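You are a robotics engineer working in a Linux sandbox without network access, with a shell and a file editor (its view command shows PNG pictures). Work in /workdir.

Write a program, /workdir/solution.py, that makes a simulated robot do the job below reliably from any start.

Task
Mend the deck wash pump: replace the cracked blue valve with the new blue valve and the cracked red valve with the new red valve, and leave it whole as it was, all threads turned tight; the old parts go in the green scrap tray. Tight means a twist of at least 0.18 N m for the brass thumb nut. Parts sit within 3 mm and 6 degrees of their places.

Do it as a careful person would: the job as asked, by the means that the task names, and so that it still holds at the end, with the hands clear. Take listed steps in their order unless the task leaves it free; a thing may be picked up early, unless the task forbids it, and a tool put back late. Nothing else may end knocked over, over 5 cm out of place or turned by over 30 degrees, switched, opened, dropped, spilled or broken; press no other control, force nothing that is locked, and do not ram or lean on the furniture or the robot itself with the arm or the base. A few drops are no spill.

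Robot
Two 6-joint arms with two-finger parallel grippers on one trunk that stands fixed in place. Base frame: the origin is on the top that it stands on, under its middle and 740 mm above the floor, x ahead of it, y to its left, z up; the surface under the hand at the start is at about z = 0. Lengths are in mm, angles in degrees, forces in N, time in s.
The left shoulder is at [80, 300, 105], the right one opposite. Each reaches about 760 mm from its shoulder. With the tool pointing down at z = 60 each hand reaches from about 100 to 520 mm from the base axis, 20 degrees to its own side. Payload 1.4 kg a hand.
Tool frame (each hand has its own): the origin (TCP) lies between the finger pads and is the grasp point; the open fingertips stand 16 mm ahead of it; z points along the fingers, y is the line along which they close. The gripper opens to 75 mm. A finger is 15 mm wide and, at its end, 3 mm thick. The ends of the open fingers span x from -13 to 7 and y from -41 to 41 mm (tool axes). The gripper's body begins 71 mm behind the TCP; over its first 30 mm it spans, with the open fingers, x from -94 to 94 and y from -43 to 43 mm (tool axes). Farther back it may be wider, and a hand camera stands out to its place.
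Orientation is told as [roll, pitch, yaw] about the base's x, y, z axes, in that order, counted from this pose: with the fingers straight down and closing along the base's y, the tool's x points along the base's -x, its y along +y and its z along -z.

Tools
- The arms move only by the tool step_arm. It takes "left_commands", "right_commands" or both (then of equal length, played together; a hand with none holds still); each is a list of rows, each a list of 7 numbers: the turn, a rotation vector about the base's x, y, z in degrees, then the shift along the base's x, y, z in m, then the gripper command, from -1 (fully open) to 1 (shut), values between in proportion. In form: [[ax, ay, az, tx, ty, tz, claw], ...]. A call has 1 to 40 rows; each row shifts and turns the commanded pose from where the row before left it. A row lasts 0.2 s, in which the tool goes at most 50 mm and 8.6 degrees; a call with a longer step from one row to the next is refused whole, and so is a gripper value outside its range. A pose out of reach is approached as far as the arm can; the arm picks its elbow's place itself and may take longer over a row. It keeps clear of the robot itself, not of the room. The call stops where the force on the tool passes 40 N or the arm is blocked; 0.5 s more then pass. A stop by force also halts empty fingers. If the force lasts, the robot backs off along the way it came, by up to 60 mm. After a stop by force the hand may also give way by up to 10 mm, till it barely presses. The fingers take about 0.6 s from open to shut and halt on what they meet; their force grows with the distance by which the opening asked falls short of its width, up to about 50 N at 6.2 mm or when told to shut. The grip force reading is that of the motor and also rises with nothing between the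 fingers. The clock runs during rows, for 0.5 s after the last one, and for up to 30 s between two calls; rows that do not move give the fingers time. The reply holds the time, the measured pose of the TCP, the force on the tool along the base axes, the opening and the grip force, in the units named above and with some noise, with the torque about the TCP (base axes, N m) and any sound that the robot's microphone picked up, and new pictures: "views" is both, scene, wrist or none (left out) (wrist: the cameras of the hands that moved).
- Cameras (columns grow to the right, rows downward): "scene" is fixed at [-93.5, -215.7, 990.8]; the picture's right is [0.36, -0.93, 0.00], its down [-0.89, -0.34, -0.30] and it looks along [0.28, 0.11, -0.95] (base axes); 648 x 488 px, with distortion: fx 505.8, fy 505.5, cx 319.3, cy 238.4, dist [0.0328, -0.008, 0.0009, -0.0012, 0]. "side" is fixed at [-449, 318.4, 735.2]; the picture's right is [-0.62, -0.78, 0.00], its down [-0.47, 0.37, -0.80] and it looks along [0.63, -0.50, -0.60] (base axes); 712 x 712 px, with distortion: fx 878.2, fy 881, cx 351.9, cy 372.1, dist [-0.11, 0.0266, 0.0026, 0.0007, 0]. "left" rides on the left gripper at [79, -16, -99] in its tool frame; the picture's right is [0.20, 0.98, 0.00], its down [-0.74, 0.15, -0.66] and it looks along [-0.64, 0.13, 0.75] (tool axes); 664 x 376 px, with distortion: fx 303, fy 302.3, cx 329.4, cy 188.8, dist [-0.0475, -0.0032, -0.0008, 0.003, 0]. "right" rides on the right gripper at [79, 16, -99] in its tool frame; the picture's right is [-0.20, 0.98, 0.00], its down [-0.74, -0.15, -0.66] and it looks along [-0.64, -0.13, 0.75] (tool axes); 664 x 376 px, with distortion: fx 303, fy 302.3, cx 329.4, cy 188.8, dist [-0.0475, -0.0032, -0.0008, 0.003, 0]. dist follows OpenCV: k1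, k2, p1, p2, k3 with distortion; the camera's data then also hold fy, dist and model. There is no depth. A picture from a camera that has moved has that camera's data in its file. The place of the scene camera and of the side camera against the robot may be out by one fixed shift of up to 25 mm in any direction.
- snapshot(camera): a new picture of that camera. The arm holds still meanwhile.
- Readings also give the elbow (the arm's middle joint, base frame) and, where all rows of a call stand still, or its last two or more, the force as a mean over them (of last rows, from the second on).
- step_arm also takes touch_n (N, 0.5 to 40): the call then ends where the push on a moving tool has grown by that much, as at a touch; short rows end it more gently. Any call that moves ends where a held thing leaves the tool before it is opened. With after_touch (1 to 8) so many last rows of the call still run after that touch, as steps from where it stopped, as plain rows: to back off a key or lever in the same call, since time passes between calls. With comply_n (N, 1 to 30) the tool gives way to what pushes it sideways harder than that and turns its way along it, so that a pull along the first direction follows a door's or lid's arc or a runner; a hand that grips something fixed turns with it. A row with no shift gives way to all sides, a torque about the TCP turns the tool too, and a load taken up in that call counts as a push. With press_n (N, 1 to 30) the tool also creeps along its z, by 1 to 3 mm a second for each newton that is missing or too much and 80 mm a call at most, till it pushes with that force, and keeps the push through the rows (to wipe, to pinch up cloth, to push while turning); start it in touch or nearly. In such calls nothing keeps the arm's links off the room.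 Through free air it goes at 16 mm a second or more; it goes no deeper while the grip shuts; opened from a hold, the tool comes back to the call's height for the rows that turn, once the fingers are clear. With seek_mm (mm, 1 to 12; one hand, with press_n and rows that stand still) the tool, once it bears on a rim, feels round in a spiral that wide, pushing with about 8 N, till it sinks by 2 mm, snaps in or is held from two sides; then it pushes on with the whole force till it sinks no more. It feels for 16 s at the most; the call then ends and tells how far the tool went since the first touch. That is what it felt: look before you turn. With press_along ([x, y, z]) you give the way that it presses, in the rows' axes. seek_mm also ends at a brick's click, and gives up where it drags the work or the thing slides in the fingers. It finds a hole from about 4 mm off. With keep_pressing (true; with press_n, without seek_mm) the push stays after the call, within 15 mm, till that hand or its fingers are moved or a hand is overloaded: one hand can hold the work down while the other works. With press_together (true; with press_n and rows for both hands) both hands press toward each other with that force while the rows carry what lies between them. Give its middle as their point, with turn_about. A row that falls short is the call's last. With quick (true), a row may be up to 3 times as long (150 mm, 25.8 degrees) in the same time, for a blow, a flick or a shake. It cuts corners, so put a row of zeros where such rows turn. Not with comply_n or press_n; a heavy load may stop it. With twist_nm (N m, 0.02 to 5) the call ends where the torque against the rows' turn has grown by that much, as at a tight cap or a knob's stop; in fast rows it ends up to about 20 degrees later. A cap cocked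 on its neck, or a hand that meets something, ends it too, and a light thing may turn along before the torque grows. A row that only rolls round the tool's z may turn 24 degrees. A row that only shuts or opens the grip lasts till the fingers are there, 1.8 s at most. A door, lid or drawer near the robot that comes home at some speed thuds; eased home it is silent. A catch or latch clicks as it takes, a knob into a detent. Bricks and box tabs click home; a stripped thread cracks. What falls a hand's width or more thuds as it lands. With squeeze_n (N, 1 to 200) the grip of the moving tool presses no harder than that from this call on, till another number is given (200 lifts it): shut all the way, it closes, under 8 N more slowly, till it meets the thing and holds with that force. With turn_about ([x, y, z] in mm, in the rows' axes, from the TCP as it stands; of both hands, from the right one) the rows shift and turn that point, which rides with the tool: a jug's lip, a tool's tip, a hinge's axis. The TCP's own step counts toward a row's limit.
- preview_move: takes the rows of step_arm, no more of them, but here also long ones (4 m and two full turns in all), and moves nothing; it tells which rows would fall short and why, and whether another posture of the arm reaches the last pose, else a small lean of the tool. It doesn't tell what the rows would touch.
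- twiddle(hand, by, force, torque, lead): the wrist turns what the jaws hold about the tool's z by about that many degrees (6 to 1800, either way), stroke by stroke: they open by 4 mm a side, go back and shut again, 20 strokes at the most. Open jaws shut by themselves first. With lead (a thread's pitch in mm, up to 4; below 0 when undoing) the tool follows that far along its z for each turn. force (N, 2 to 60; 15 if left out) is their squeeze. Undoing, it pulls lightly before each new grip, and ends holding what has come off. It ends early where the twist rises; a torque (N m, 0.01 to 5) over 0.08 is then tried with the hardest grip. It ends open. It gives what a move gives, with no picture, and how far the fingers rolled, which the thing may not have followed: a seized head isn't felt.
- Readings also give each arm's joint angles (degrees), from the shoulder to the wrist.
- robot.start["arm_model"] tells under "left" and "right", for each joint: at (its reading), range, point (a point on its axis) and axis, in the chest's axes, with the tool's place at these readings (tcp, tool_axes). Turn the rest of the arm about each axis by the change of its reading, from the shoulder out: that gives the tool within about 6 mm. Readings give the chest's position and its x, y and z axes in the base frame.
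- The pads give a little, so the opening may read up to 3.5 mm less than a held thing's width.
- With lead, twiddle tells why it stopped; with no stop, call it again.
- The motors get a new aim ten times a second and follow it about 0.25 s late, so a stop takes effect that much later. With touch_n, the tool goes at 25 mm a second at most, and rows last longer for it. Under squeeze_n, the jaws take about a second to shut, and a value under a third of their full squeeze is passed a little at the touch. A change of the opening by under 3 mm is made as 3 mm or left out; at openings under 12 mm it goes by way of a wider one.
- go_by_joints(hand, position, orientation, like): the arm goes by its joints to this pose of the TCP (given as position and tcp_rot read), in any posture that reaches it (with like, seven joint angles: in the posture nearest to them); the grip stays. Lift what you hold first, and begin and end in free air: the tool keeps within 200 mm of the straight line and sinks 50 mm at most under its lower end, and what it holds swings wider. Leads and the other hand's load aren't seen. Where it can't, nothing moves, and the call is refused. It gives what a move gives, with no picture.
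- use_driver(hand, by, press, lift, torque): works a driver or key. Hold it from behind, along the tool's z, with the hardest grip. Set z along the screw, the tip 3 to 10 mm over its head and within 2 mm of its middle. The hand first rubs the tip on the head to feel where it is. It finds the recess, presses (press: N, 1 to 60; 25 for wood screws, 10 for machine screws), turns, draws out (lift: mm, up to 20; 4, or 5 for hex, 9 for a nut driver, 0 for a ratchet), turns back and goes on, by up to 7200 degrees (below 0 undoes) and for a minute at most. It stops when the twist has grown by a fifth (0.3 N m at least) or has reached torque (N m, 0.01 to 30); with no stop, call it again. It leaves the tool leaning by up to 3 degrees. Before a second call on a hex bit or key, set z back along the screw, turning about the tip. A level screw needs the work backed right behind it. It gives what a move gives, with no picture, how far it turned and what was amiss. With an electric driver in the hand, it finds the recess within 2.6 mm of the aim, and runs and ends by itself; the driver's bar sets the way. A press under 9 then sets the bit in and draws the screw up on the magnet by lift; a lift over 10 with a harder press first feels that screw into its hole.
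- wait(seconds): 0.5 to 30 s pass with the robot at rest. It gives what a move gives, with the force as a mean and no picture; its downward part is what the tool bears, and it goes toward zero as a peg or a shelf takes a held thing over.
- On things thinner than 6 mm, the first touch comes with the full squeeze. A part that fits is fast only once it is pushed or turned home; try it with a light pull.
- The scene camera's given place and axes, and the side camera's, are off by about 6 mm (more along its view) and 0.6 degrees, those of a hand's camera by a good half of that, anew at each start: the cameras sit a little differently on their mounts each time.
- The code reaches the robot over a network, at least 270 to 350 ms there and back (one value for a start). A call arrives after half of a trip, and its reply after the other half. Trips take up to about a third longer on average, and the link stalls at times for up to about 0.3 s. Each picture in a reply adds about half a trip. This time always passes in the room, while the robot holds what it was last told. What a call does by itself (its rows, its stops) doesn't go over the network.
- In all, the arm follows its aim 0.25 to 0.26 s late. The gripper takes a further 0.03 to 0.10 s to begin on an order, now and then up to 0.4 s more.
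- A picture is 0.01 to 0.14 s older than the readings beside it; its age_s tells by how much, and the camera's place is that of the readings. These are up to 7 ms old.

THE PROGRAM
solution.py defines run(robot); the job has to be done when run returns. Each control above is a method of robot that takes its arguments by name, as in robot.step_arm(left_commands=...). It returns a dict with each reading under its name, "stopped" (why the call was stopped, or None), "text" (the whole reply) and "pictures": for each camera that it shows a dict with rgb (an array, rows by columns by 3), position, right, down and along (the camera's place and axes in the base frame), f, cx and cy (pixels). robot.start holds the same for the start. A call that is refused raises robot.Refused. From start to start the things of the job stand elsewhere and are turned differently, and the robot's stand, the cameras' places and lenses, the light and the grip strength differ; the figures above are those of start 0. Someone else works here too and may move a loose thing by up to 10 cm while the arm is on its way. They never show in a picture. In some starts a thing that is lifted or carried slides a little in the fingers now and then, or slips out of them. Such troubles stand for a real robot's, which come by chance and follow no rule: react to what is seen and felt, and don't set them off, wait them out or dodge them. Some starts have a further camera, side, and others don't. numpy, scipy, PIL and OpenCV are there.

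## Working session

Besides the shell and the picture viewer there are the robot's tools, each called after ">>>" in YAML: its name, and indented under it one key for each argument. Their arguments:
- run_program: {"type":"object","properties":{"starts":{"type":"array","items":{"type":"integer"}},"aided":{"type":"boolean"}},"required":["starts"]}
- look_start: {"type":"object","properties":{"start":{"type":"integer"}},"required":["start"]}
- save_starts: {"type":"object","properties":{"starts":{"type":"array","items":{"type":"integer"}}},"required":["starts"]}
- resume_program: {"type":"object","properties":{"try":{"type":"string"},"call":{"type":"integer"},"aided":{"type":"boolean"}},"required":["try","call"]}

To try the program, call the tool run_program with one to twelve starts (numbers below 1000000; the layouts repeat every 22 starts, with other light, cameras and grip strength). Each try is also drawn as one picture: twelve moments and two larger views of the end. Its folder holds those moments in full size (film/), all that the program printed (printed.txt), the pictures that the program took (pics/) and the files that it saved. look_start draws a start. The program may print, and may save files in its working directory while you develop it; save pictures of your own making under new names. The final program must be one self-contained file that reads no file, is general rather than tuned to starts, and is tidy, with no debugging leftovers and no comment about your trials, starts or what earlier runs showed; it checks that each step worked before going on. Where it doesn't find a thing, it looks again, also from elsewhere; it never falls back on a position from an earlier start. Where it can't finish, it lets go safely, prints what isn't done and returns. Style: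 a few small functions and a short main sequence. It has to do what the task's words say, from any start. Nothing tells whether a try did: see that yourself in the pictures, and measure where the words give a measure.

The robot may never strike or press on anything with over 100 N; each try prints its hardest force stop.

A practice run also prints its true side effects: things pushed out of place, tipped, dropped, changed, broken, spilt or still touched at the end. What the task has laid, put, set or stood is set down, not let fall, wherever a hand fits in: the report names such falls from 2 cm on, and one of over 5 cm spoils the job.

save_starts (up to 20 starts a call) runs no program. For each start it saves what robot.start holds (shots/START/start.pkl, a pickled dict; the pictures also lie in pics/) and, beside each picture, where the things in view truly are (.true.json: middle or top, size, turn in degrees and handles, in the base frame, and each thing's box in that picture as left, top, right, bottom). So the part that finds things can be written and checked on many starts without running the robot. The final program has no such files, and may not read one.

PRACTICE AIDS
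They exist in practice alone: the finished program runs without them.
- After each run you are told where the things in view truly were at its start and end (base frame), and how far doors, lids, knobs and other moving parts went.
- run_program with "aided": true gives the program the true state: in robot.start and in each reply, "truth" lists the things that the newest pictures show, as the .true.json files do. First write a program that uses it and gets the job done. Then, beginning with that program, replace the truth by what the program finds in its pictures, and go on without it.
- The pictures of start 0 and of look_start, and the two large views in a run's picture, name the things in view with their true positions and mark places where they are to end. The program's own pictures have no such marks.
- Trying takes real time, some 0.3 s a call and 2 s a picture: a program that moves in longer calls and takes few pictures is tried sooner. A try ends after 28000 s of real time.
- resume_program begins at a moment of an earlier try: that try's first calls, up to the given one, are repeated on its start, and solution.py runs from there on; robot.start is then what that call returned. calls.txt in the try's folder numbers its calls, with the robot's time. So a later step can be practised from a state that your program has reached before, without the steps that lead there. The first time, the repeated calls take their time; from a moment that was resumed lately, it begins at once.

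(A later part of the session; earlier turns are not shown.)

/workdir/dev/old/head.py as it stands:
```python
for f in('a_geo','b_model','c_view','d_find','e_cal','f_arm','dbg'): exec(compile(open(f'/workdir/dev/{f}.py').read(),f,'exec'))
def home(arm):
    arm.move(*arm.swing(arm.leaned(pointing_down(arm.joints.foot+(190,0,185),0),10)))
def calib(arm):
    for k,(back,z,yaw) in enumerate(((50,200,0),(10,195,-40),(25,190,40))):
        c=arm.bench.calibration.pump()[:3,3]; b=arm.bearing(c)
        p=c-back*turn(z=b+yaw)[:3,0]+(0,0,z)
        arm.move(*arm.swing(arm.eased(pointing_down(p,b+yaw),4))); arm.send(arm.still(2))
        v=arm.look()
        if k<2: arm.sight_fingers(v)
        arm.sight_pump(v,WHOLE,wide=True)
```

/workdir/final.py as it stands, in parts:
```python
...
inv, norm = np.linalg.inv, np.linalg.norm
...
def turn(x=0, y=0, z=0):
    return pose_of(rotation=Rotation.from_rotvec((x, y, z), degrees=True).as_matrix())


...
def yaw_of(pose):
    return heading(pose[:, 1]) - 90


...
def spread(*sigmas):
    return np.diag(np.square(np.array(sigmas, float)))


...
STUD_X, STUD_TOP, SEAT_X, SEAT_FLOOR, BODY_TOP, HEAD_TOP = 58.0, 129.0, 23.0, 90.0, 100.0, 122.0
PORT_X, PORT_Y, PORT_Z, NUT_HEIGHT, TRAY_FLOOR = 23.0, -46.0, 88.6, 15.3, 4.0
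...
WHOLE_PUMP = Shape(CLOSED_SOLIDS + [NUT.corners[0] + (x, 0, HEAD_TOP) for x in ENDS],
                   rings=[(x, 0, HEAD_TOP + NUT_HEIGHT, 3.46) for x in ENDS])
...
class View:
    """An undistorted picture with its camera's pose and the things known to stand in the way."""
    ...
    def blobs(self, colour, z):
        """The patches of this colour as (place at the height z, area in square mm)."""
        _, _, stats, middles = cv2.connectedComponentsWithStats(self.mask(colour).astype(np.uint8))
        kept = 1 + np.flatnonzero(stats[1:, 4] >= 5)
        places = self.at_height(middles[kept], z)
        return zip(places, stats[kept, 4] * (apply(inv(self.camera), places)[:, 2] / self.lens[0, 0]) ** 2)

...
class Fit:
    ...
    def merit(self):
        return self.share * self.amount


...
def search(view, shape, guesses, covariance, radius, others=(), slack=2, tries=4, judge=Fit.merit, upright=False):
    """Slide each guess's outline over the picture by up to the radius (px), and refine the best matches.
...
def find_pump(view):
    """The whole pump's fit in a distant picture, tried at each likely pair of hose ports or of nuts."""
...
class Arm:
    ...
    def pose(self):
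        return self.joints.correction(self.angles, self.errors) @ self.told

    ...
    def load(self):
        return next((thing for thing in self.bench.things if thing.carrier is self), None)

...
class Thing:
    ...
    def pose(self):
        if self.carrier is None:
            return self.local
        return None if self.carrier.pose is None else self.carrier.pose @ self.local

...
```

View /tmp/m180.png

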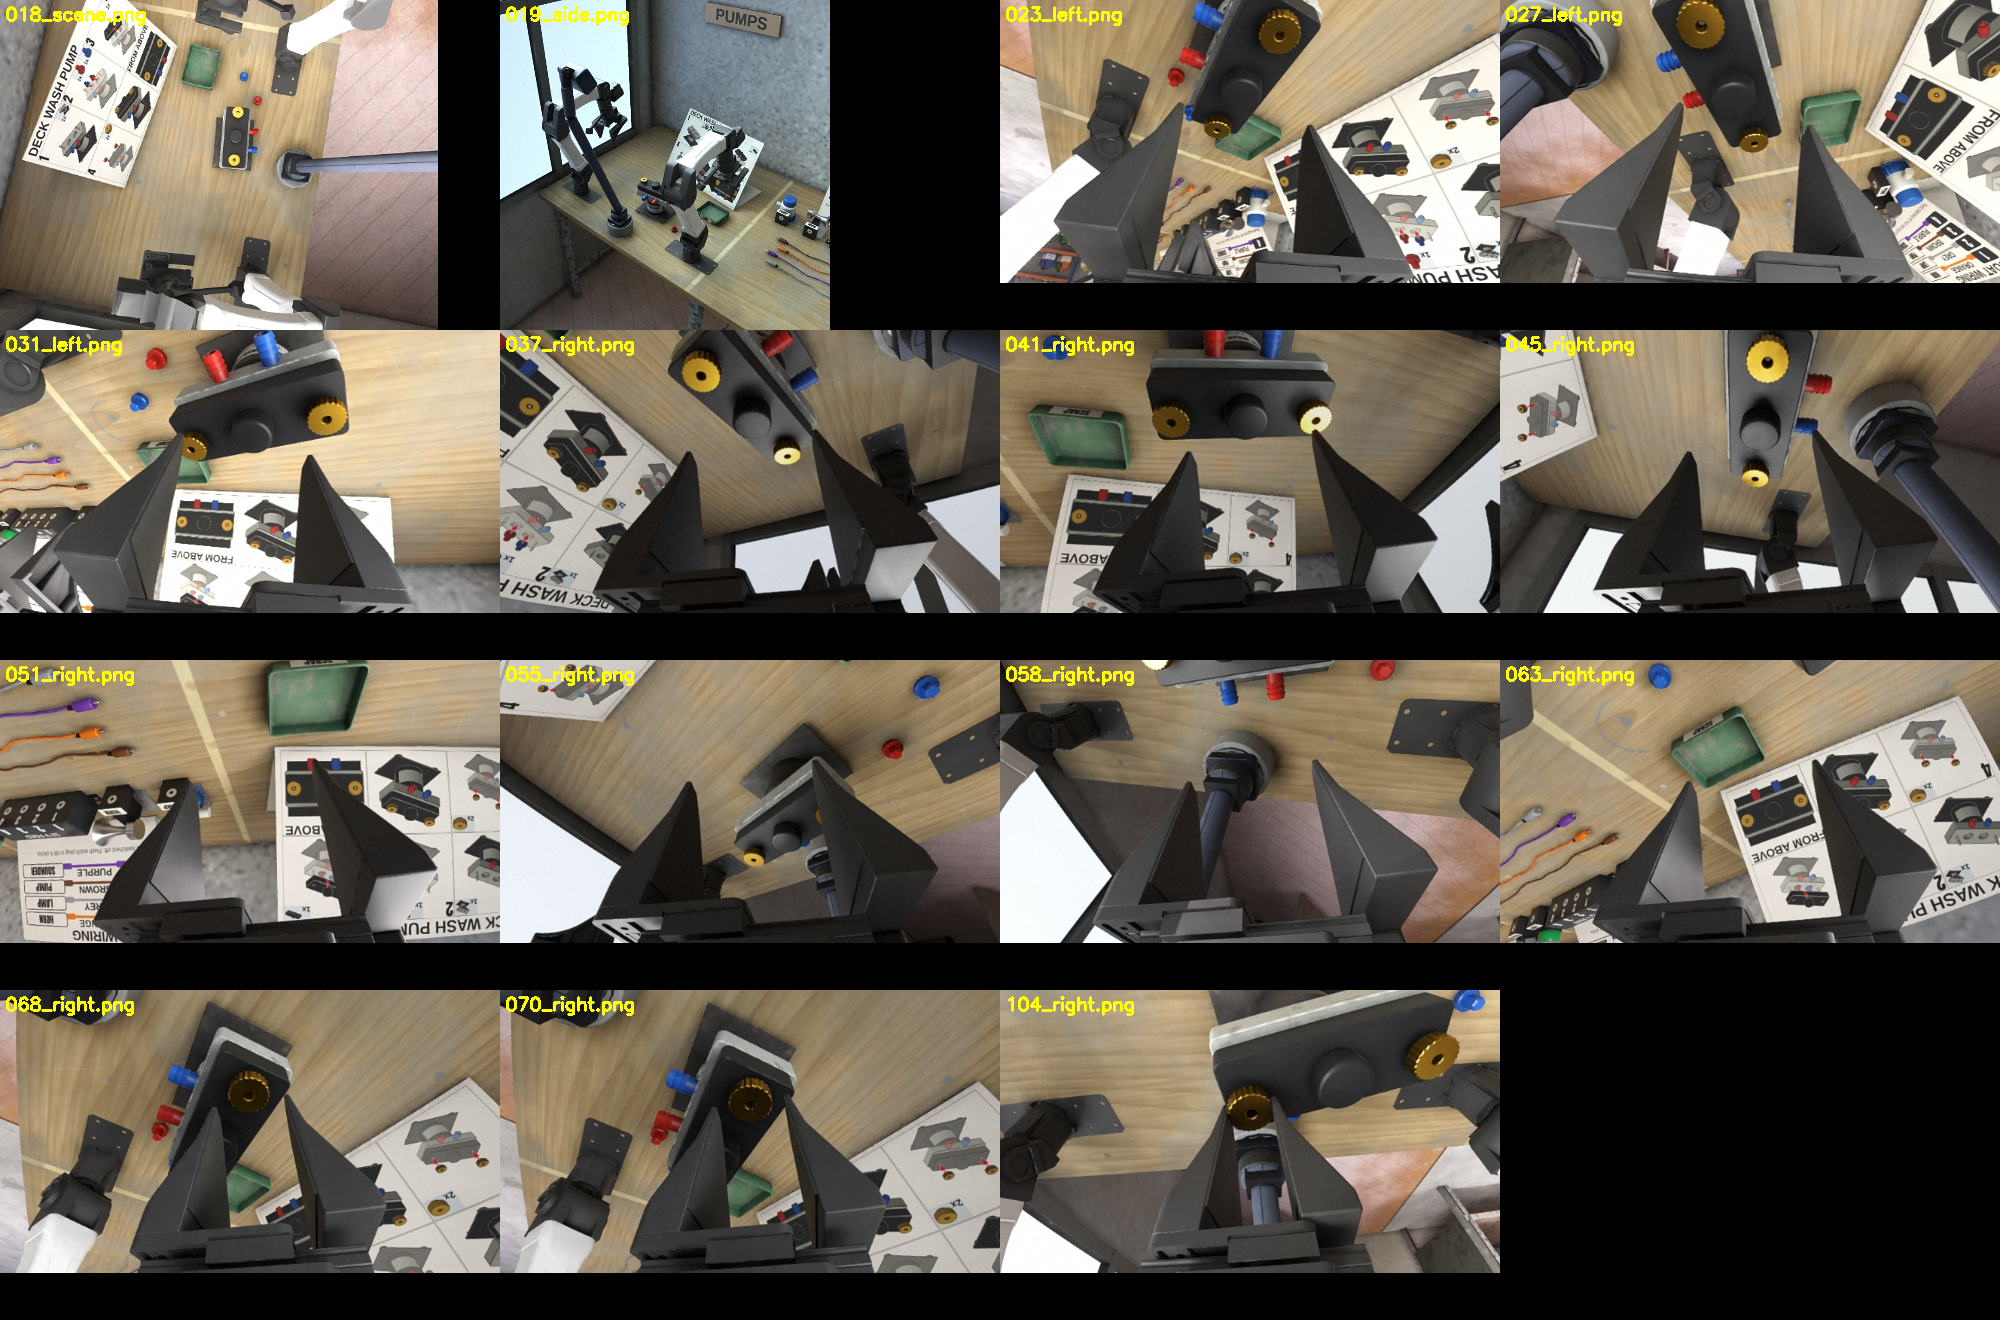

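```bash
cd /workdir; cat dev/head.py; sed -n 1,40p dev/t_leafset.py; sed -n 150,330p final.py
```

```text
for f in('a_geo','b_model','c_view','d_find','e_cal','f_arm','g_bench','h_job','dbg'): exec(compile(open(f'/workdir/dev/{f}.py').read(),f,'exec'))
import os,sys,glob,json; os.makedirs('/tmp/off',exist_ok=True); os.chdir('/tmp/off'); exec(open('/workdir/dev/head.py').read())
def pic(p):
    d=json.load(open(p+'.json')); d['rgb']=cv2.imread(p+'.png')[...,::-1].copy(); return d
def TH(things): return {t['name']:shift(*t['centre'][:2])@turn(z=t['yaw']) for t in things if 'centre' in t}
out=[]
for r in sorted(glob.glob('/workdir/runs/0[23]*_start*')):
    try: st=pickle.load(open(r+'/log.pkl','rb'))[2]
    except Exception: continue
    T=TH(st.get('truth') or [])
    if 'pump leaflet' not in T: continue
    P={c:sorted(glob.glob(r+f'/pics/*_{c}.png')) for c in ('scene','side')}
    P={c:pic(p[1][:-4]) for c,p in P.items() if len(p)>1}
    if P and r.split('start')[1] not in [o[0].split('start')[1] for o in out]: out.append((r.split('/')[-1],P,T))
U={156:(402,-96,-78,165,-8),157:(475,-155,-86,145,-24),158:(501,-89,-99,168,-39),159:(446,58,-87,159,18),160:(405,-58,-81,166,-16),161:(445,-44,-87,159,-32),162:(452,35,-88,186,-39),163:(455,53,-95,162,-13),164:(454,-143,-100,176,17),165:(503,7,-98,156,-46),166:(377,48,-84,154,-37),167:(449,-40,-97,163,-40)}
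for s,(x,y,a,px,py) in U.items():
    r=f'/workdir/runs/039_start{s}'; P={c:sorted(glob.glob(r+f'/pics/*_{c}.png')) for c in ('scene','side')}
    out.append((f'039_start{s}',{c:pic(p[1][:-4]) for c,p in P.items() if len(p)>1},{'pump leaflet':shift(x,y)@turn(z=a),'deck wash pump':shift(px,py)}))
for s in range(40):
    st=pickle.load(open(f'/workdir/shots/{s}/start.pkl','rb')); T={}
    for f in glob.glob(f'/workdir/shots/{s}/pics/*.true.json'): T.update(TH(json.load(open(f))['things']))
    out.append((f'shot_start{s}',{c:p for c,p in st['pictures'].items() if c in ('scene','side')},T))
res=[]
for n,P,T in out:
    views=[View(p) for p in P.values()]; fits=[find_pump(v) for v in views]; k=int(np.argmax([f.merit() for f in fits]))
    res.append((n,list(P.items()),k,[f.pose for f in fits],T))
pickle.dump(res,open('/tmp/leafset.pkl','wb')); print(len(res))
        gaps = []
        for corners, planes in zip(self.corners, self.planes):
            gap = np.maximum(corners.min(0) - points, points - corners.max(0)).max(-1)
            near = gap < radius + 25
            gap[near] = np.maximum(gap[near], (points[near] @ planes[:, :3].T + planes[:, 3]).max(-1))
            gaps.append(gap.min(-1) - radius)
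        return gaps

    def skin(self):
        """Points spread over the solids' surfaces, the closer the nearer they are to the origin."""
        points = []
        for hull in map(ConvexHull, self.corners):
            for a, b, c in hull.points[hull.simplices]:
                count = int(max(norm(b - a), norm(c - a), norm(c - b)) / 5) + 1
                points += [a + ((b - a) * i + (c - a) * j) / count for i in range(count + 1) for j in range(count + 1 - i)]
        points = np.vstack([*self.corners, points])
        cells = np.select([norm(points, axis=1) < 32, norm(points, axis=1) < 75], [5, 10], 20)[:, None]
        return points[np.unique(np.c_[points // cells, cells], axis=0, return_index=True)[1]]


# ---------------------------------------------------------------- the things, each in its own frame (mm)

STUD_X, STUD_TOP, SEAT_X, SEAT_FLOOR, BODY_TOP, HEAD_TOP = 58.0, 129.0, 23.0, 90.0, 100.0, 122.0
PORT_X, PORT_Y, PORT_Z, NUT_HEIGHT, TRAY_FLOOR = 23.0, -46.0, 88.6, 15.3, 4.0
ENDS = (-STUD_X, STUD_X)
BODY_SOLIDS = [prism(73.9, 34.05, 6.2, 77, BODY_TOP), prism(69.5, 52.1, 0.3, 8.4, 8.6), cylinder(34.2, 8.6, 77),
               *[apply(shift(x, 0, PORT_Z) @ turn(x=90), cylinder(7.6, 34, 56.8)) for x in (-PORT_X, PORT_X)]]
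HEAD_SOLIDS = [prism(73.85, 27.85, 6, 0, 22), cylinder(16.7, 22, 40, bevel=1.5)]
CLOSED_SOLIDS = BODY_SOLIDS + [solid + (0, 0, BODY_TOP) for solid in HEAD_SOLIDS]

NUT = Shape([cylinder(13.55, 6, NUT_HEIGHT), cylinder(7.5, 0, 6)], rings=[(0, 0, NUT_HEIGHT, 3.46), (0, 0, 0, 3.46)])
VALVE = Shape([cylinder(11.8, 1.8, 11.5, bevel=1), hexagon(7.2, 11.5, 24.2)], rings=[(0, 0, 11.5, 10.9)])
HEAD = Shape(HEAD_SOLIDS, rings=[(x, 0, 22, 3.46) for x in ENDS])
TRAY = Shape([prism(55, 44.7, 5.5, 0, 25)])
TRAY_WALLS = Shape([], plain=[box(xs, ys, (0, 25)) for s in (-1, 1)
                              for xs, ys in (((-55, 55), (40 * s, 45 * s)), ((50 * s, 55 * s), (-45, 45)))])
LEAFLET = Shape([[(x, y, z) for x, z in ((0, 0), (149, 262), (193, 0)) for y in (-210, 210)]])
OPEN_PUMP = Shape(BODY_SOLIDS + [cylinder(2.8, BODY_TOP, STUD_TOP) + (x, 0, 0) for x in ENDS],
                  rings=[(x, 0, BODY_TOP, 13.26) for x in (-SEAT_X, SEAT_X)])
CLOSED_PUMP = Shape(CLOSED_SOLIDS)
WHOLE_PUMP = Shape(CLOSED_SOLIDS + [NUT.corners[0] + (x, 0, HEAD_TOP) for x in ENDS],
                   rings=[(x, 0, HEAD_TOP + NUT_HEIGHT, 3.46) for x in ENDS])

# ---------------------------------------------------------------- the robot's own shape

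OPEN, FINGER_END = 75.0, 16.0
# A finger's cross sections in the tool frame: z, near x, far x, inner y, outer y.
FINGER = [(14.4, 6.2, -4.7, 0, 2.7), (0, 6.3, -17.7, 0, 5.3), (-12.5, 6.5, -29, 0.8, 7.4), (-48, 6.5, -61, 3, 22)]
POLE_AXIS = np.array([(0.0, 0, 105), (-190, 0, 700)])
POLE = Shape([], plain=[cylinder(48, 0, 42), cylinder(30, 42, 105), np.vstack([cylinder(18, 0, 0) + end for end in POLE_AXIS])])
STAND = Shape([], plain=POLE.corners + [prism(46, 115, 46, 0, 61) + (61, y, 0) for y in (-300, 300)])
WALL_Y = 440
TABLE = np.array([(x, y, 0.0) for x in range(-150, 480, 10) for y in range(-520, WALL_Y, 10)])


@functools.lru_cache(None)
def fingers(opening):
    """The gripper at this opening, in the tool frame."""
    solids, plain = [], [box((-94, 10), (-52, 52), (-80, -63))]
    for side in (-1, 1):
        cuts = [[(x, side * (y + opening / 2), z) for x, y in ((near, inner), (near, outer), (far, inner), (far, inner + 1))]
                for z, near, far, inner, outer in FINGER]
        solids += [a + b for a, b in zip(cuts, cuts[1:])]
        plain.append(box((7, -90), side * (np.array([3, 24]) + opening / 2), (-48, -70)))
    return Shape(solids, plain=plain, seamless=True)


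@functools.lru_cache(None)
def hand_skin(opening):
    """Points on the room that the gripper, its camera and the wrist take up, in the tool frame."""
    solids = [box((-94, 10), (-40, 40), (-100, -63)), box((72, 94), (-28, 28), (-120, -96)),
              cylinder(31, -250, -75) + (-44, 0, 0)]
    for side in (-1, 1):
        cuts = [box((near, far), side * (np.array([inner, outer]) + opening / 2), [z]) for z, near, far, inner, outer in FINGER]
        solids += [*map(np.vstack, zip(cuts, cuts[1:])), box((7, -92), side * (np.array([3, 24]) + opening / 2), (-48, -75))]
    return Shape([], plain=solids).skin


# ---------------------------------------------------------------- pictures

class View:
    """An undistorted picture with its camera's pose and the things known to stand in the way."""

    def __init__(self, picture):
        self.lens = np.array([[picture["f"], 0, picture["cx"]],
                              [0, picture.get("fy", picture["f"]), picture["cy"]], [0, 0, 1]], float)
        self.size = picture["rgb"].shape[1::-1]
        maps = cv2.initUndistortRectifyMap(self.lens, np.array(picture.get("dist", np.zeros(5)), float), None,
                                           self.lens, self.size, cv2.CV_32FC1)
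        self.rgb = cv2.remap(np.ascontiguousarray(picture["rgb"]), *maps, cv2.INTER_CUBIC, borderMode=cv2.BORDER_REPLICATE)
        self.smooth = cv2.GaussianBlur(self.rgb.astype(np.float32), (0, 0), 0.6)
        self.hues = -np.diff(np.log(cv2.GaussianBlur(self.smooth, (0, 0), 0.6) + 6), axis=2)
        axes = Rotation.from_matrix(np.c_[picture["right"], picture["down"], picture["along"]]).as_matrix()
        self.told = self.camera = pose_of(picture["position"], axes)
        self.blockers = []

    def project(self, points):
        local = apply(inv(self.camera), points)
        return (local / np.maximum(local[..., 2:], 1e-3)) @ self.lens[:2].T

    def at_height(self, pixels, z):
        rays = np.c_[pixels, np.ones(len(pixels))] @ (self.camera[:3, :3] @ inv(self.lens)).T
        return self.camera[:3, 3] + rays * (z - self.camera[2, 3]) / np.minimum(rays[:, 2:], -1e-3)

    @functools.lru_cache(8)
    def mask(self, colour):
        """Where the picture has this colour."""
        (warm, yellow), pale = self.hues.transpose(2, 0, 1), self.smooth.min(2)
        return {"glare": (pale > 140) & (yellow < 0.12) | (pale > 80) & (yellow < -0.17) | (self.smooth[..., :2].min(2) > 240),
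                "red": (warm > 0.48) & (yellow < 0.1 + 0.4 * warm) & (yellow > -0.2),
                "blue": (warm < -0.12) & (yellow < -0.22) & (warm + yellow < -0.45),
                "green": (warm < -0.07) & (yellow > 0.03) & (self.smooth[..., 1] > 30),
                "grey": (np.abs(warm + yellow) < 0.27) | (self.smooth.max(2) < 80),
                "brass": (warm > -0.1) & (warm < 0.5) & (yellow > 0.62)}[colour]

    def table_mask(self, places):
        """Where the picture has the colour of the wood that prevails at these places."""
        hues = self.sample(self.hues, places)
        warm, yellow = np.median(hues[hues[:, 1] >= np.percentile(hues[:, 1], 55)], 0)
        return (np.abs(self.hues[..., 0] - warm) < 0.14) & (np.abs(self.hues[..., 1] - 1.15 * yellow) < 0.7 * yellow)

    def sample(self, image, points):
        columns, rows = np.round(self.project(points)).astype(int).T
        return image[rows, columns]

    def blobs(self, colour, z):
        """The patches of this colour as (place at the height z, area in square mm)."""
        _, _, stats, middles = cv2.connectedComponentsWithStats(self.mask(colour).astype(np.uint8))
        kept = 1 + np.flatnonzero(stats[1:, 4] >= 5)
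        places = self.at_height(middles[kept], z)
        return zip(places, stats[kept, 4] * (apply(inv(self.camera), places)[:, 2] / self.lens[0, 0]) ** 2)

    def sees(self, points, others=(), margin=-0.3, border=4):
        """Which points lie in the picture and are hidden neither by the blockers nor by the others."""
        pixels = self.project(points)
        seen = np.all((pixels > border) & (pixels < np.array(self.size) - 1 - border), 1)
        for things, grow in ((others, margin), (self.blockers, 1.2)):
            for shape, pose in things:
                back = inv(pose)
                seen[seen] = ~shape.hides(apply(back, points[seen]), apply(back, self.camera[:3, 3]), grow)
        return seen

    def overlap(self, shape, pose, colour, others):
        """How well (0 to 1) the shape's picture and the coloured patch there agree, where both can be seen."""
        drawn = np.zeros(self.size[::-1], np.uint8)
        for corners in shape.corners:
            pixels = np.clip(self.project(apply(pose, corners)), -2000, 2000)
            cv2.fillConvexPoly(drawn, cv2.convexHull(pixels.round().astype(np.int32)), 1)
        size = np.sqrt(drawn.sum())
        around = cv2.dilate(drawn, np.ones((int(size / 2) + 1,) * 2))
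        rows, columns = (k[::int(size ** 2 / 600) + 1] for k in np.nonzero(around))
        seen = self.sees(self.at_height(np.c_[columns, rows], apply(pose, shape.skin)[:, 2].mean() + 3), others)
        drawn, coloured, glare = (image[rows, columns][seen] for image in (drawn > 0, self.mask(colour), self.mask("glare")))
        coloured = coloured & (drawn | (colour != "grey"))
        return (drawn & coloured).sum() / (np.maximum(coloured, drawn * (1 - 0.75 * glare)).sum() + 5)

    def contour(self, shape, pose, others):
        """The shape's visible edge points (in its own frame), their pixels, normals and weights."""
        points, steps = shape.outline(apply(inv(pose), self.camera[:3, 3]))
        seen = self.sees(apply(pose, points), [(shape, pose), *others])
        points, steps = points[seen], steps[seen]
        pixels = self.project(apply(pose, points))
        along = self.project(apply(pose, points + steps)) - pixels
        length = norm(along, axis=1) + 1e-9
        return points, pixels, along[:, ::-1] * (1, -1) / length[:, None], np.minimum(length / 4, 1.5)

    def nearest_edges(self, pixels, normals, reach):
        """How far along each normal the likeliest edge lies, and how clear (0 to 1) it is."""
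        steps = np.arange(-reach - 1.5, reach + 1.6, 0.5)
        line = pixels[:, None] + normals[:, None] * steps[:, None]
        side = normals[:, None, ::-1] * (1, -1)
        left, middle, right = (cv2.remap(self.smooth, (line + k * side).astype(np.float32), None, cv2.INTER_LINEAR,
                                         borderMode=cv2.BORDER_REPLICATE) for k in (-1, 0, 1))
        profile = (left + middle + right) / 3
        across = norm(profile[:, 2:] - profile[:, :-2], axis=2)
        along = norm(right - left, axis=2)[:, 2:-2] / 2
        before, here, after = across[:, :-2], across[:, 1:-1], across[:, 2:]
        clear = np.maximum(here - along, 0) / (4 + 0.04 * profile[:, 2:-2].mean(2))
        clear = np.where((here >= before) & (here > after), clear ** 2 / (1 + clear ** 2), 0)
        best = np.arange(len(pixels)), np.argmax(clear * here ** 0.3 * np.exp(-(steps[2:-2] / reach) ** 2), 1)
```

```bash
cd /workdir; sed -n 330,395p final.py; cat > dev/t_flip.py <<'E'
import os,sys,glob,json; os.makedirs('/tmp/off',exist_ok=True); os.chdir('/tmp/off'); exec(open('/workdir/dev/head.py').read())
def pic(p):
    d=json.load(open(p+'.json')); d['rgb']=cv2.imread(p+'.png')[...,::-1].copy(); return d
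for n in ('018_scene','019_side'):
    v=View(pic('/workdir/runs/045_start180/pics/'+n)); f=find_pump(v)
    print(n,f.pose[:3,3].round(),round(yaw_of(f.pose)),round(f.share,2),round(f.merit(),2))
    for c,z in (('red',PORT_Z),('blue',PORT_Z),('brass',HEAD_TOP+12)):
        print('  ',c,[(p[:2].round().tolist(),round(a)) for p,a in v.blobs(c,z) if 30<a<1500 and norm(p[:2])<450])
    for fl in (0,180):
        g=search(v,WHOLE_PUMP,[f.pose@turn(z=fl)],spread(0.3,0.3,5,15,15,1),12,slack=1,tries=1)
        print('  flip',fl,g.pose[:3,3].round(),round(yaw_of(g.pose)),round(g.share,2),round(g.merit(),2))
E
python dev/t_flip.py
```

```text
        best = np.arange(len(pixels)), np.argmax(clear * here ** 0.3 * np.exp(-(steps[2:-2] / reach) ** 2), 1)
        fraction = (before - after)[best] / np.minimum((before - 2 * here + after)[best], -1e-6) / 2
        return steps[2:-2][best[1]] + 0.5 * np.clip(fraction, -1, 1), clear[best]

    @functools.lru_cache(4)
    def direction_maps(self, slack):
        """For eight directions, how clear an edge that faces that way is within the slack of each pixel."""
        soft = cv2.GaussianBlur(self.smooth, (0, 0), 0.7)
        dx, dy = (cv2.Sobel(soft, -1, *order) / 8 for order in ((1, 0), (0, 1)))
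        xx, yy, xy = (dx * dx).sum(2), (dy * dy).sum(2), (dx * dy).sum(2)
        angle, power = np.arctan2(2 * xy, xx - yy) / 2, (xx + yy) / (4 + 0.04 * soft.mean(2)) ** 2
        maps = [(power / (1 + power) * np.cos(angle - k * np.pi / 8) ** 8).astype(np.float32) for k in range(8)]
        near = [cv2.dilate(m, np.ones((2 * slack + 1,) * 2)) for m in maps]
        return [cv2.GaussianBlur(m, (0, 0), 0.4 * slack) - 0.7 * cv2.blur(m, (10 * slack + 5,) * 2) for m in near]


class Fit:
    """A shape's pose found in a picture, the information in it, and the share and amount of edge that agrees."""

    def __init__(self, pose, information=np.zeros((6, 6)), share=0.0, amount=0.0):
        self.pose, self.information, self.share, self.amount = pose, information, share, amount

    def merit(self):
        return self.share * self.amount


def refine(view, shape, guess, covariance, others=(), reaches=(5, 3, 2, 1.5), start=None):
    """Pull the shape's edges onto the picture's, held to the guess by its covariance (a twist in its own frame)."""
    pose, prior = guess if start is None else start, inv(covariance)
    for reach in reaches:
        points, pixels, normals, length = view.contour(shape, pose, others)
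        if len(points) < 8:
            return Fit(guess)
        offsets, clear = view.nearest_edges(pixels, normals, reach)
        targets = pixels + normals * offsets[:, None]
        for _ in range(3):
            relative = inv(view.camera) @ pose
            local = apply(relative, points)
            flat = local[:, :2] / local[:, 2:]
            errors = ((targets - flat * view.lens.diagonal()[:2] - view.lens[:2, 2]) * normals).sum(1)
            pull = normals * view.lens.diagonal()[:2] / local[:, 2:]
            pull = np.c_[pull, -(pull * flat).sum(1)] @ relative[:3, :3]
            slope = np.c_[np.radians(np.cross(points, pull)), pull]
            agree = clear / (1 + (errors / (0.5 * reach)) ** 2) ** 2
            weighted = slope.T * agree * length / (0.6 * reach) ** 2
            information = weighted @ slope
            step = np.linalg.solve(information + prior, weighted @ errors - prior @ to_twist(inv(guess) @ pose))
            pose = pose @ from_twist(step)
    amount = (agree * length).sum()
    return Fit(pose, information, amount / length.sum(), amount)


def search(view, shape, guesses, covariance, radius, others=(), slack=2, tries=4, judge=Fit.merit, upright=False):
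    """Slide each guess's outline over the picture by up to the radius (px), and refine the best matches.

    The covariance is about the shape's own axes or, if upright, about those of the base."""
    pad = radius + 5
    maps = [np.pad(m, pad) for m in view.direction_maps(slack)]
    found = []
    for guess in guesses:
        _, pixels, normals, length = view.contour(shape, guess, others)
        if len(pixels) < 8:
            continue
        picks = np.searchsorted(np.cumsum(length), (np.arange(120) + 0.5) / 120 * length.sum())
        bins = np.round(np.arctan2(normals[picks, 1], normals[picks, 0]) * 8 / np.pi).astype(int) % 8
        score = sum(maps[b][v:v + 2 * radius + 1:slack, u:u + 2 * radius + 1:slack]
018_scene [178. -50.  -1.] -264 0.63 131.69
   red [([390.0, -217.0], 135), ([140.0, -155.0], 388), ([438.0, -81.0], 95), ([135.0, -76.0], 373)]
   blue [([395.0, -182.0], 117), ([184.0, -210.0], 309), ([131.0, -31.0], 316)]
   brass [([412.0, -153.0], 95), ([184.0, -106.0], 568), ([172.0, 9.0], 604)]
  flip 0 [178. -51.  -1.] -264 0.63 123.36
  flip 180 [178. -50.  -1.] -84 0.65 129.41
019_side [162. -50.   0.] -84 0.41 49.05
   red [([401.0, -103.0], 85), ([324.0, -272.0], 155), ([119.0, -78.0], 351), ([54.0, -230.0], 397)]
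   blue [([329.0, -236.0], 190), ([119.0, -30.0], 352), ([-63.0, -22.0], 31)]
   brass [([154.0, 6.0], 349), ([331.0, -225.0], 60)]
  flip 0 [161. -50.   0.] -84 0.42 50.11
  flip 180 [161. -50.   1.] -264 0.4 43.42
```

```bash
cd /workdir; python - <<'E'
import cv2,numpy as np,glob,json
fs=sorted(glob.glob('runs/045_start180/pics/*.png'))
sel=[f for f in fs if 104<=int(f.split('/')[-1][:3])]
ims=[]
for f in sel:
    d=json.load(open(f[:-4]+'.json')); print(f.split('/')[-1],np.round(d['position']),np.round(d['along'],2))
    im=cv2.imread(f); h,w=im.shape[:2]; s=min(600/w,340/h); im=cv2.resize(im,None,fx=s,fy=s)
    c=np.zeros((340,600,3),np.uint8); c[:im.shape[0],:im.shape[1]]=im
    cv2.putText(c,f.split('/')[-1],(5,20),0,0.6,(0,255,255),2); ims.append(c)
while len(ims)%3: ims.append(ims[0]*0)
cv2.imwrite('/tmp/m180.png',np.vstack([np.hstack(ims[i:i+3]) for i in range(0,len(ims),3)]))
E
sed -n 130,213p runs/045_start180/calls.txt | tr '\n' ';'; sed -n 596,868p final.py
```

```text
104_right.png [250.  -8. 255.] [-0.71  0.04 -0.7 ]
111_right.png [246. -41. 291.] [-0.66  0.13 -0.74]
114_right.png [ 321. -182.  301.] [-0.38  0.56 -0.73]
120_right.png [120.  85. 258.] [ 0.3  -0.56 -0.77]
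125_right.png [124.  80. 271.] [ 0.3  -0.56 -0.77]
133_right.png [124.  80. 246.] [ 0.3  -0.56 -0.77]
137_right.png [125.  75. 253.] [ 0.31 -0.58 -0.75]
144_right.png [  80. -186.  283.] [ 0.76  0.28 -0.59]
147_right.png [ 309. -188.  302.] [-0.34  0.56 -0.75]
130 274.9 s step_arm;131 275.9 s preview_move;132 277.7 s step_arm;133 279.5 s wait;134 280.6 s step_arm;135 282.0 s step_arm;136 283.2 s step_arm;137 284.2 s preview_move;138 285.8 s step_arm;139 287.6 s wait;140 288.6 s step_arm;141 290.1 s step_arm;142 291.3 s step_arm;143 292.3 s preview_move;144 293.7 s step_arm;145 295.5 s wait;146 296.5 s step_arm;147 297.9 s step_arm;148 299.1 s step_arm;149 300.1 s preview_move;150 301.4 s step_arm;151 303.2 s wait;152 304.3 s step_arm;153 305.7 s step_arm;154 306.9 s step_arm;155 307.9 s preview_move;156 309.5 s step_arm;157 311.3 s wait;158 312.4 s step_arm;159 313.6 s step_arm;160 314.8 s step_arm;161 315.8 s preview_move;162 317.3 s step_arm;163 319.1 s wait;164 320.1 s step_arm;165 321.6 s step_arm;166 322.8 s step_arm;167 323.7 s preview_move;168 325.1 s step_arm;169 326.9 s wait;170 328.0 s step_arm;171 329.4 s step_arm;172 330.7 s step_arm;173 331.6 s preview_move;174 332.9 s step_arm;175 334.8 s wait;176 335.9 s step_arm;177 337.3 s step_arm;178 338.5 s step_arm;179 339.4 s preview_move;180 340.8 s step_arm;181 342.7 s wait;182 343.7 s step_arm;183 345.1 s step_arm;184 346.3 s step_arm;185 347.3 s preview_move;186 348.7 s step_arm;187 350.5 s wait;188 351.6 s step_arm;189 353.1 s step_arm;190 354.3 s step_arm;191 355.2 s preview_move;192 356.5 s step_arm;193 358.4 s wait;194 359.5 s step_arm;195 361.0 s step_arm;196 362.2 s step_arm;197 363.2 s preview_move;198 364.5 s step_arm;199 366.4 s wait;200 367.4 s step_arm;201 368.8 s step_arm;202 370.2 s step_arm;203 371.1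 s preview_move;204 372.4 s step_arm;205 374.2 s wait;206 375.2 s step_arm;207 376.5 s step_arm;208 377.7 s step_arm;209 378.6 s preview_move;210 380.0 s step_arm;211 381.9 s wait;212 382.3 s preview_move;213 386.1 s step_arm;    """The step back along the fingers that raises the tool by a millimetre."""
    return tool[:3, 2] / min(tool[2, 2], -0.5)


def crowding(gaps):
    return 6 * np.exp(-np.maximum(gaps, -8) / 8).sum(-1)


def likeness(pose, poses):
    """How alike (0 to 1) the poses are turned."""
    return np.exp(-norm(to_twist(inv(pose) @ poses)[:, :3], axis=1) / 20)


class Arm:
    """One arm, moved and read in true poses."""

    TUCKED = np.array([0.0, -22, 105, 84, 90, 0])
    LIFTS = np.array([0, 15, 30, 40, 52, 75, 105, 135])

    def __init__(self, bench, side):
        self.bench, self.side, self.joints = bench, side, bench.calibration.joints[side]
        self.opening, self.goal, self.eye = OPEN, self.told, None

    def reading(self, name):
        return self.bench.reply[f"{self.side}_{name}"]

    @property
    def angles(self):
        return np.array(self.reading("joint angles"))[self.joints.used]

    @property
    def told(self):
        rotation = Rotation.from_euler("xyz", self.reading("tcp_rot"), degrees=True).as_matrix()
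        return pose_of(self.reading("position"), rotation) @ TOOL_DOWN

    @property
    def errors(self):
        return self.bench.calibration.errors(self.side)

    @property
    def pose(self):
        return self.joints.correction(self.angles, self.errors) @ self.told

    @property
    def load(self):
        return next((thing for thing in self.bench.things if thing.carrier is self), None)

    @property
    def other(self):
        return next(arm for arm in self.bench.arms if arm is not self)

    def bearing(self, place):
        return heading(place[:2] - self.joints.foot[:2])

    def solve(self, poses):
        return self.joints.solve(poses, self.errors)

    def eased(self, pose, slack=1.0):
        """The pose, with the fingers swung outward about their tips as little as the wrist's range needs."""
        frame, leans = shift(*apply(pose, (0, 0, 8))) @ turn(z=self.bearing(pose[:, 3])), np.arange(0, 31, 6)
        wrist = self.solve([frame @ turn(y=-lean) @ inv(frame) @ pose for lean in leans])[:, 3]
        lean = np.interp(slack - self.joints.range[3, 1], -wrist, leans)
        return frame @ turn(y=-lean) @ inv(frame) @ pose

    def rows(self, postures, step=25.0, turning=8.0):
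        """Rows that lead on from the last goal through these joint readings."""
        if self.joints.slack(postures).min() < -4:
            raise Trouble(f"the {self.side} arm does not reach that far")
        rows = []
        for goal in self.joints.forward(postures):
            rotation, way = to_twist(goal @ inv(self.goal))[:3], goal[:3, 3] - self.goal[:3, 3]
            count = int(max(norm(way) / step, norm(rotation) / turning) + 1)
            rows += [[*map(float, rotation / count), *map(float, way / count / 1000), self.claw]] * count
            self.goal = goal
        return rows

    @property
    def claw(self):
        return 1 - 2 * self.opening / OPEN

    def still(self, count=1):
        return [[0.0] * 6 + [self.claw]] * count

    def send(self, rows, **options):
        """Play the rows; whether they ended at a touch or a twist that the options ask for."""
        if max(norm(row[:3]) for row in rows) > 8.5:
            options["quick"] = True
        for first in range(0, len(rows), 40):
            reply = self.bench.call("step_arm", **{f"{self.side}_commands": rows[first:first + 40]}, **options)
            stopped = reply["stopped"] or ""
            if stopped or "out of reach" in reply["text"]:
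                self.goal = self.told
            if stopped:
                break
        mishap = "body" in stopped or stopped and "asked" not in stopped and "seek_mm" not in options
        if mishap:
            self.bench.call("wait", seconds=1)
        if self.load and self.reading("grip_width") < self.load.grip.width - 7:
            raise Trouble(f"the {self.load.lose()} has left the fingers")
        if mishap:
            raise Trouble(stopped)
        return bool(stopped)

    def move(self, *poses, step=25.0, **options):
        return self.send(self.rows(self.solve(poses), step) + self.still(), **options)

    def rebase(self, share=1.0):
        """In free air, let the next rows also take up this share of what the soft joints have left over."""
        self.goal = self.goal @ from_twist(to_twist(inv(self.goal) @ self.told) * share)

    def settle(self, pose, within=0.9, step=12.0):
        """Go to the pose through free air, as closely as the joints' friction lets."""
        for _ in range(3):
            self.move(pose, step=step, touch_n=10)
            miss = to_twist(inv(pose) @ self.pose)
            miss = norm(miss[3:]) + norm(miss[:3]) * 0.5
            self.rebase(1 if miss > 2.5 else 0.6)
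            if miss < within:
                return
            if norm(self.reading("ft_force")) > 12:
                break
        if miss > 7:
            raise Trouble(f"the {self.side} hand is held up on its way")

    def lower(self, pose, touch=6):
        """Go down to the pose, but stop at a touch; whether there was one."""
        way = np.linspace(0, (self.pose - pose)[2, 3], 4, endpoint=False)[::-1]
        return self.move(*[shift(z=height) @ pose for height in way], step=2.5, touch_n=touch)

    def rise(self, height):
        """Go straight up or, where that is barred, back along the fingers, as far as the joints let."""
        top = self.pose[2, 3] + height
        for way, least in ((UP, 0), (backward(self.pose), 12)):
            height = top - self.pose[2, 3]
            steps = np.linspace(0, height, int(abs(height) / 25) + 2)[1:]
            postures = self.solve([self.eased(shift(*way * step) @ self.pose) for step in steps])
            postures = postures[np.logical_and.accumulate(self.joints.slack(postures) > 0)]
            if height > least and len(postures):
                self.goal = self.told
                self.send(self.rows(postures, 10) + self.still())
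                self.rebase()

    def back_off(self):
        """After a mishap, open the fingers unless they carry something, and get clear."""
        with contextlib.suppress(Trouble):
            if not self.load:
                self.grip(max(self.opening, 42))
            self.rise(min(40, 180 - self.pose[2, 3]))

    def grip(self, opening, **options):
        self.opening = opening
        self.send(self.still(), **options)
        return self.reading("grip_width")

    def limbs(self, postures):
        """The foot, shoulder, upper arm, forearm and hand, each as two ends and a radius."""
        foot, links = self.joints.foot, self.joints.links(postures)
        shoulder, elbow, wrist, hand = (links[k][:, None, :3] @ np.r_[self.joints.points[k], 1] for k in (1, 2, 3, 4))
        return [(foot, foot + 90 * UP, 52), (shoulder, shoulder + UP, 38), (shoulder, elbow, 19), (elbow, wrist, 52),
                (hand, self.joints.forward(postures)[:, None, :3, 3], 102)]

    def gaps(self, postures, opening=None, target=None):
        """How near the arm comes to each obstacle in each posture; its load counts, unless it is the target.

        The robot keeps clear of itself by its readings, so those gaps are also reckoned without the calibration."""
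        if len(postures) > 200:
            return np.vstack([self.gaps(part, opening, target) for part in np.array_split(postures, len(postures) // 150 + 1)])
        skin = [hand_skin(round(opening or self.reading("grip_width")))]
        if self.load not in (None, target):
            skin.append(apply(self.load.local, self.load.shape.skin))
        points, told = (np.vstack(skin) @ poses[:, :3, :3].transpose(0, 2, 1) + poses[:, None, :3, 3]
                        for poses in (self.joints.bent(postures, self.errors), self.joints.forward(postures)))
        *limbs, (elbow, wrist, _), (hand, _, _) = self.limbs(postures)
        forearm = np.hstack([elbow + (wrist - elbow) * np.linspace(0, 1, 9)[:, None], hand])
        gaps = [points[..., 2].min(-1), WALL_Y - np.maximum(points[..., 1].max(-1), forearm[..., 1].max(-1) + 40)]
        for shape, pose in self.bench.scenery(target, self.load):
            gaps += list(np.minimum(shape.gaps(apply(inv(pose), points)), shape.gaps(apply(inv(pose), forearm), 45)))
        limbs += self.other.limbs(self.other.angles[None])
        gaps += [segment_distance(told, *ends).min(-1) - radius for *ends, radius in limbs]
        gaps += [segment_distance(forearm, *POLE_AXIS).min(-1) - 75, *STAND.gaps(points), *STAND.gaps(told, -2)]
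        return np.array(gaps).T

    def previewed(self, postures):
        """Whether the robot itself finds all these postures in reach, one after the other."""
        goal, rows = self.goal, self.rows(postures, 999, 999)
        self.goal = goal
        return "fall short" not in self.bench.call("preview_move", **{f"{self.side}_commands": rows})["text"]

    def has_room(self, goal, target):
        """Whether the hand can come down to the goal at the target."""
        postures = self.solve([shift(z=lift) @ goal for lift in (20, 10, 0)])
        clear = self.joints.slack(postures).min() > 0 and self.gaps(postures, None, target)[:, 1:].min() > -2
        return clear and self.previewed(postures)

    def route(self, goal, then=()):
        """Postures on a clear way to the goal, straight or by way of tucked ones; None if there is none."""
        if self.joints.slack(goal) < 0:
            return None
        start, ways = self.angles, []
        first, last = (np.r_[end[0], self.TUCKED[1:5], end[5]] for end in (start, goal))
        square = [np.r_[end[0], self.TUCKED[1:]] for end in (start, goal)]
        for vias in ([], [first], [last], [first, last], square, [first, *square, last]):
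            stations = [start, *vias, goal]
            way = np.vstack([start] + [np.linspace(a, b, int(norm((b - a) * (1, 1.3, 1.3, 1, 1, 0.4)) / 7) + 2)[1:]
                                       for a, b in zip(stations, stations[1:])])
            gaps = self.gaps(way)
            if np.all(gaps.min(0) > np.minimum(gaps[[0, -1]].min(0) - 1, 7)):
                ways.append((len(way) / 8 + crowding(gaps.min(0)), way[1:]))
        for _, way in sorted(ways, key=lambda w: w[0])[:2]:
            if self.previewed(np.vstack([way[::-1][::len(way) // 25 + 1][::-1], *then])):
                return way
        return None

    def travel(self, posture, then=()):
        """Go to the posture on a clear way, if there is one and the postures to follow are in reach too."""
        way = self.route(posture, then)
        if way is not None:
            self.send(self.rows(way, 25 if self.load else 35) + self.still())
            self.rebase()
        return way is not None

    def tuck(self, outward=0):
        """Draw the hand in, high over the table and swung by so many degrees away from the other arm, if there is room."""
        posture = self.TUCKED + outward * np.array([self.joints.sense * np.sign(self.joints.foot[1]), 0.33, -0.3, 0, 0, 0])
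        if self.gaps(posture[None]).min() < 0:
            posture = self.TUCKED
        if np.abs(self.angles - posture).max() > 5:
            self.travel(posture)

    def draw_back(self):
        """Leave the first posture sideways and with the fingers shut, since something may stand close beside them."""
        self.grip(0)
        self.move(shift(y=self.joints.foot[1] / 10) @ self.pose)
        self.tuck(8)
        self.grip(OPEN)

    def rate(self, goals, least, opening, target, slanting=False):
        """For each goal, how awkward it is to come down to it from at least so high, and the postures of that way.

        The way is upright or, if slanting, along the fingers."""
        lines = [shift(*lift * (backward(goal) if slanting else UP)) @ goal for goal in goals for lift in self.LIFTS]
        lines = self.solve(lines).reshape(len(goals), -1, 6)
        slack = np.minimum.accumulate(self.joints.slack(lines), 1)
        free = slack > (1 if self.load else 2.5)
        gaps = self.gaps(np.vstack([self.angles, lines[free]]), opening, target)
        room = np.full((*free.shape, gaps.shape[1]), -1.0)
        room[free] = gaps[1:]
        room[..., 0] += 4 * free
        room = np.minimum.accumulate(room, 1)
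        costs = crowding(room) + 2 * crowding(room[..., -2 * len(STAND.corners):])
        costs += 16 / np.maximum(slack, 2.5) ** 1.5 + (135 - self.LIFTS) / 60 + np.abs(lines[:, :1, 5]) / 80
        costs[(room.min(-1) < 0) | (self.LIFTS < least)] = np.inf
        return costs.min(1), [line[level::-1] for line, level in zip(lines, costs.argmin(1))]

    def approach(self, goals, costs, least, opening, target, slanting=False):
        """Go to above the best of the goals that is in reach; its index and the height above it."""
        costs, lines = np.array(costs, float), {}
        for _ in range(80):
            while costs.argmin() not in lines:
                fresh = [k for k in np.argsort(costs, kind="stable") if k not in lines][:72]
                awkward, found = self.rate(goals[fresh], least, opening, target, slanting)
                costs[fresh] += awkward
                lines.update(zip(fresh, found))
            index = costs.argmin()
            if costs[index] == np.inf:
                break
            if self.travel(lines[index][0], lines[index][1:]):
                return index, self.LIFTS[len(lines[index]) - 1]
            costs += 3 * likeness(goals[index], goals)
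            costs[index] = np.inf
        raise OutOfReach(f"the {self.side} hand finds no way in for the {target.name}")
```

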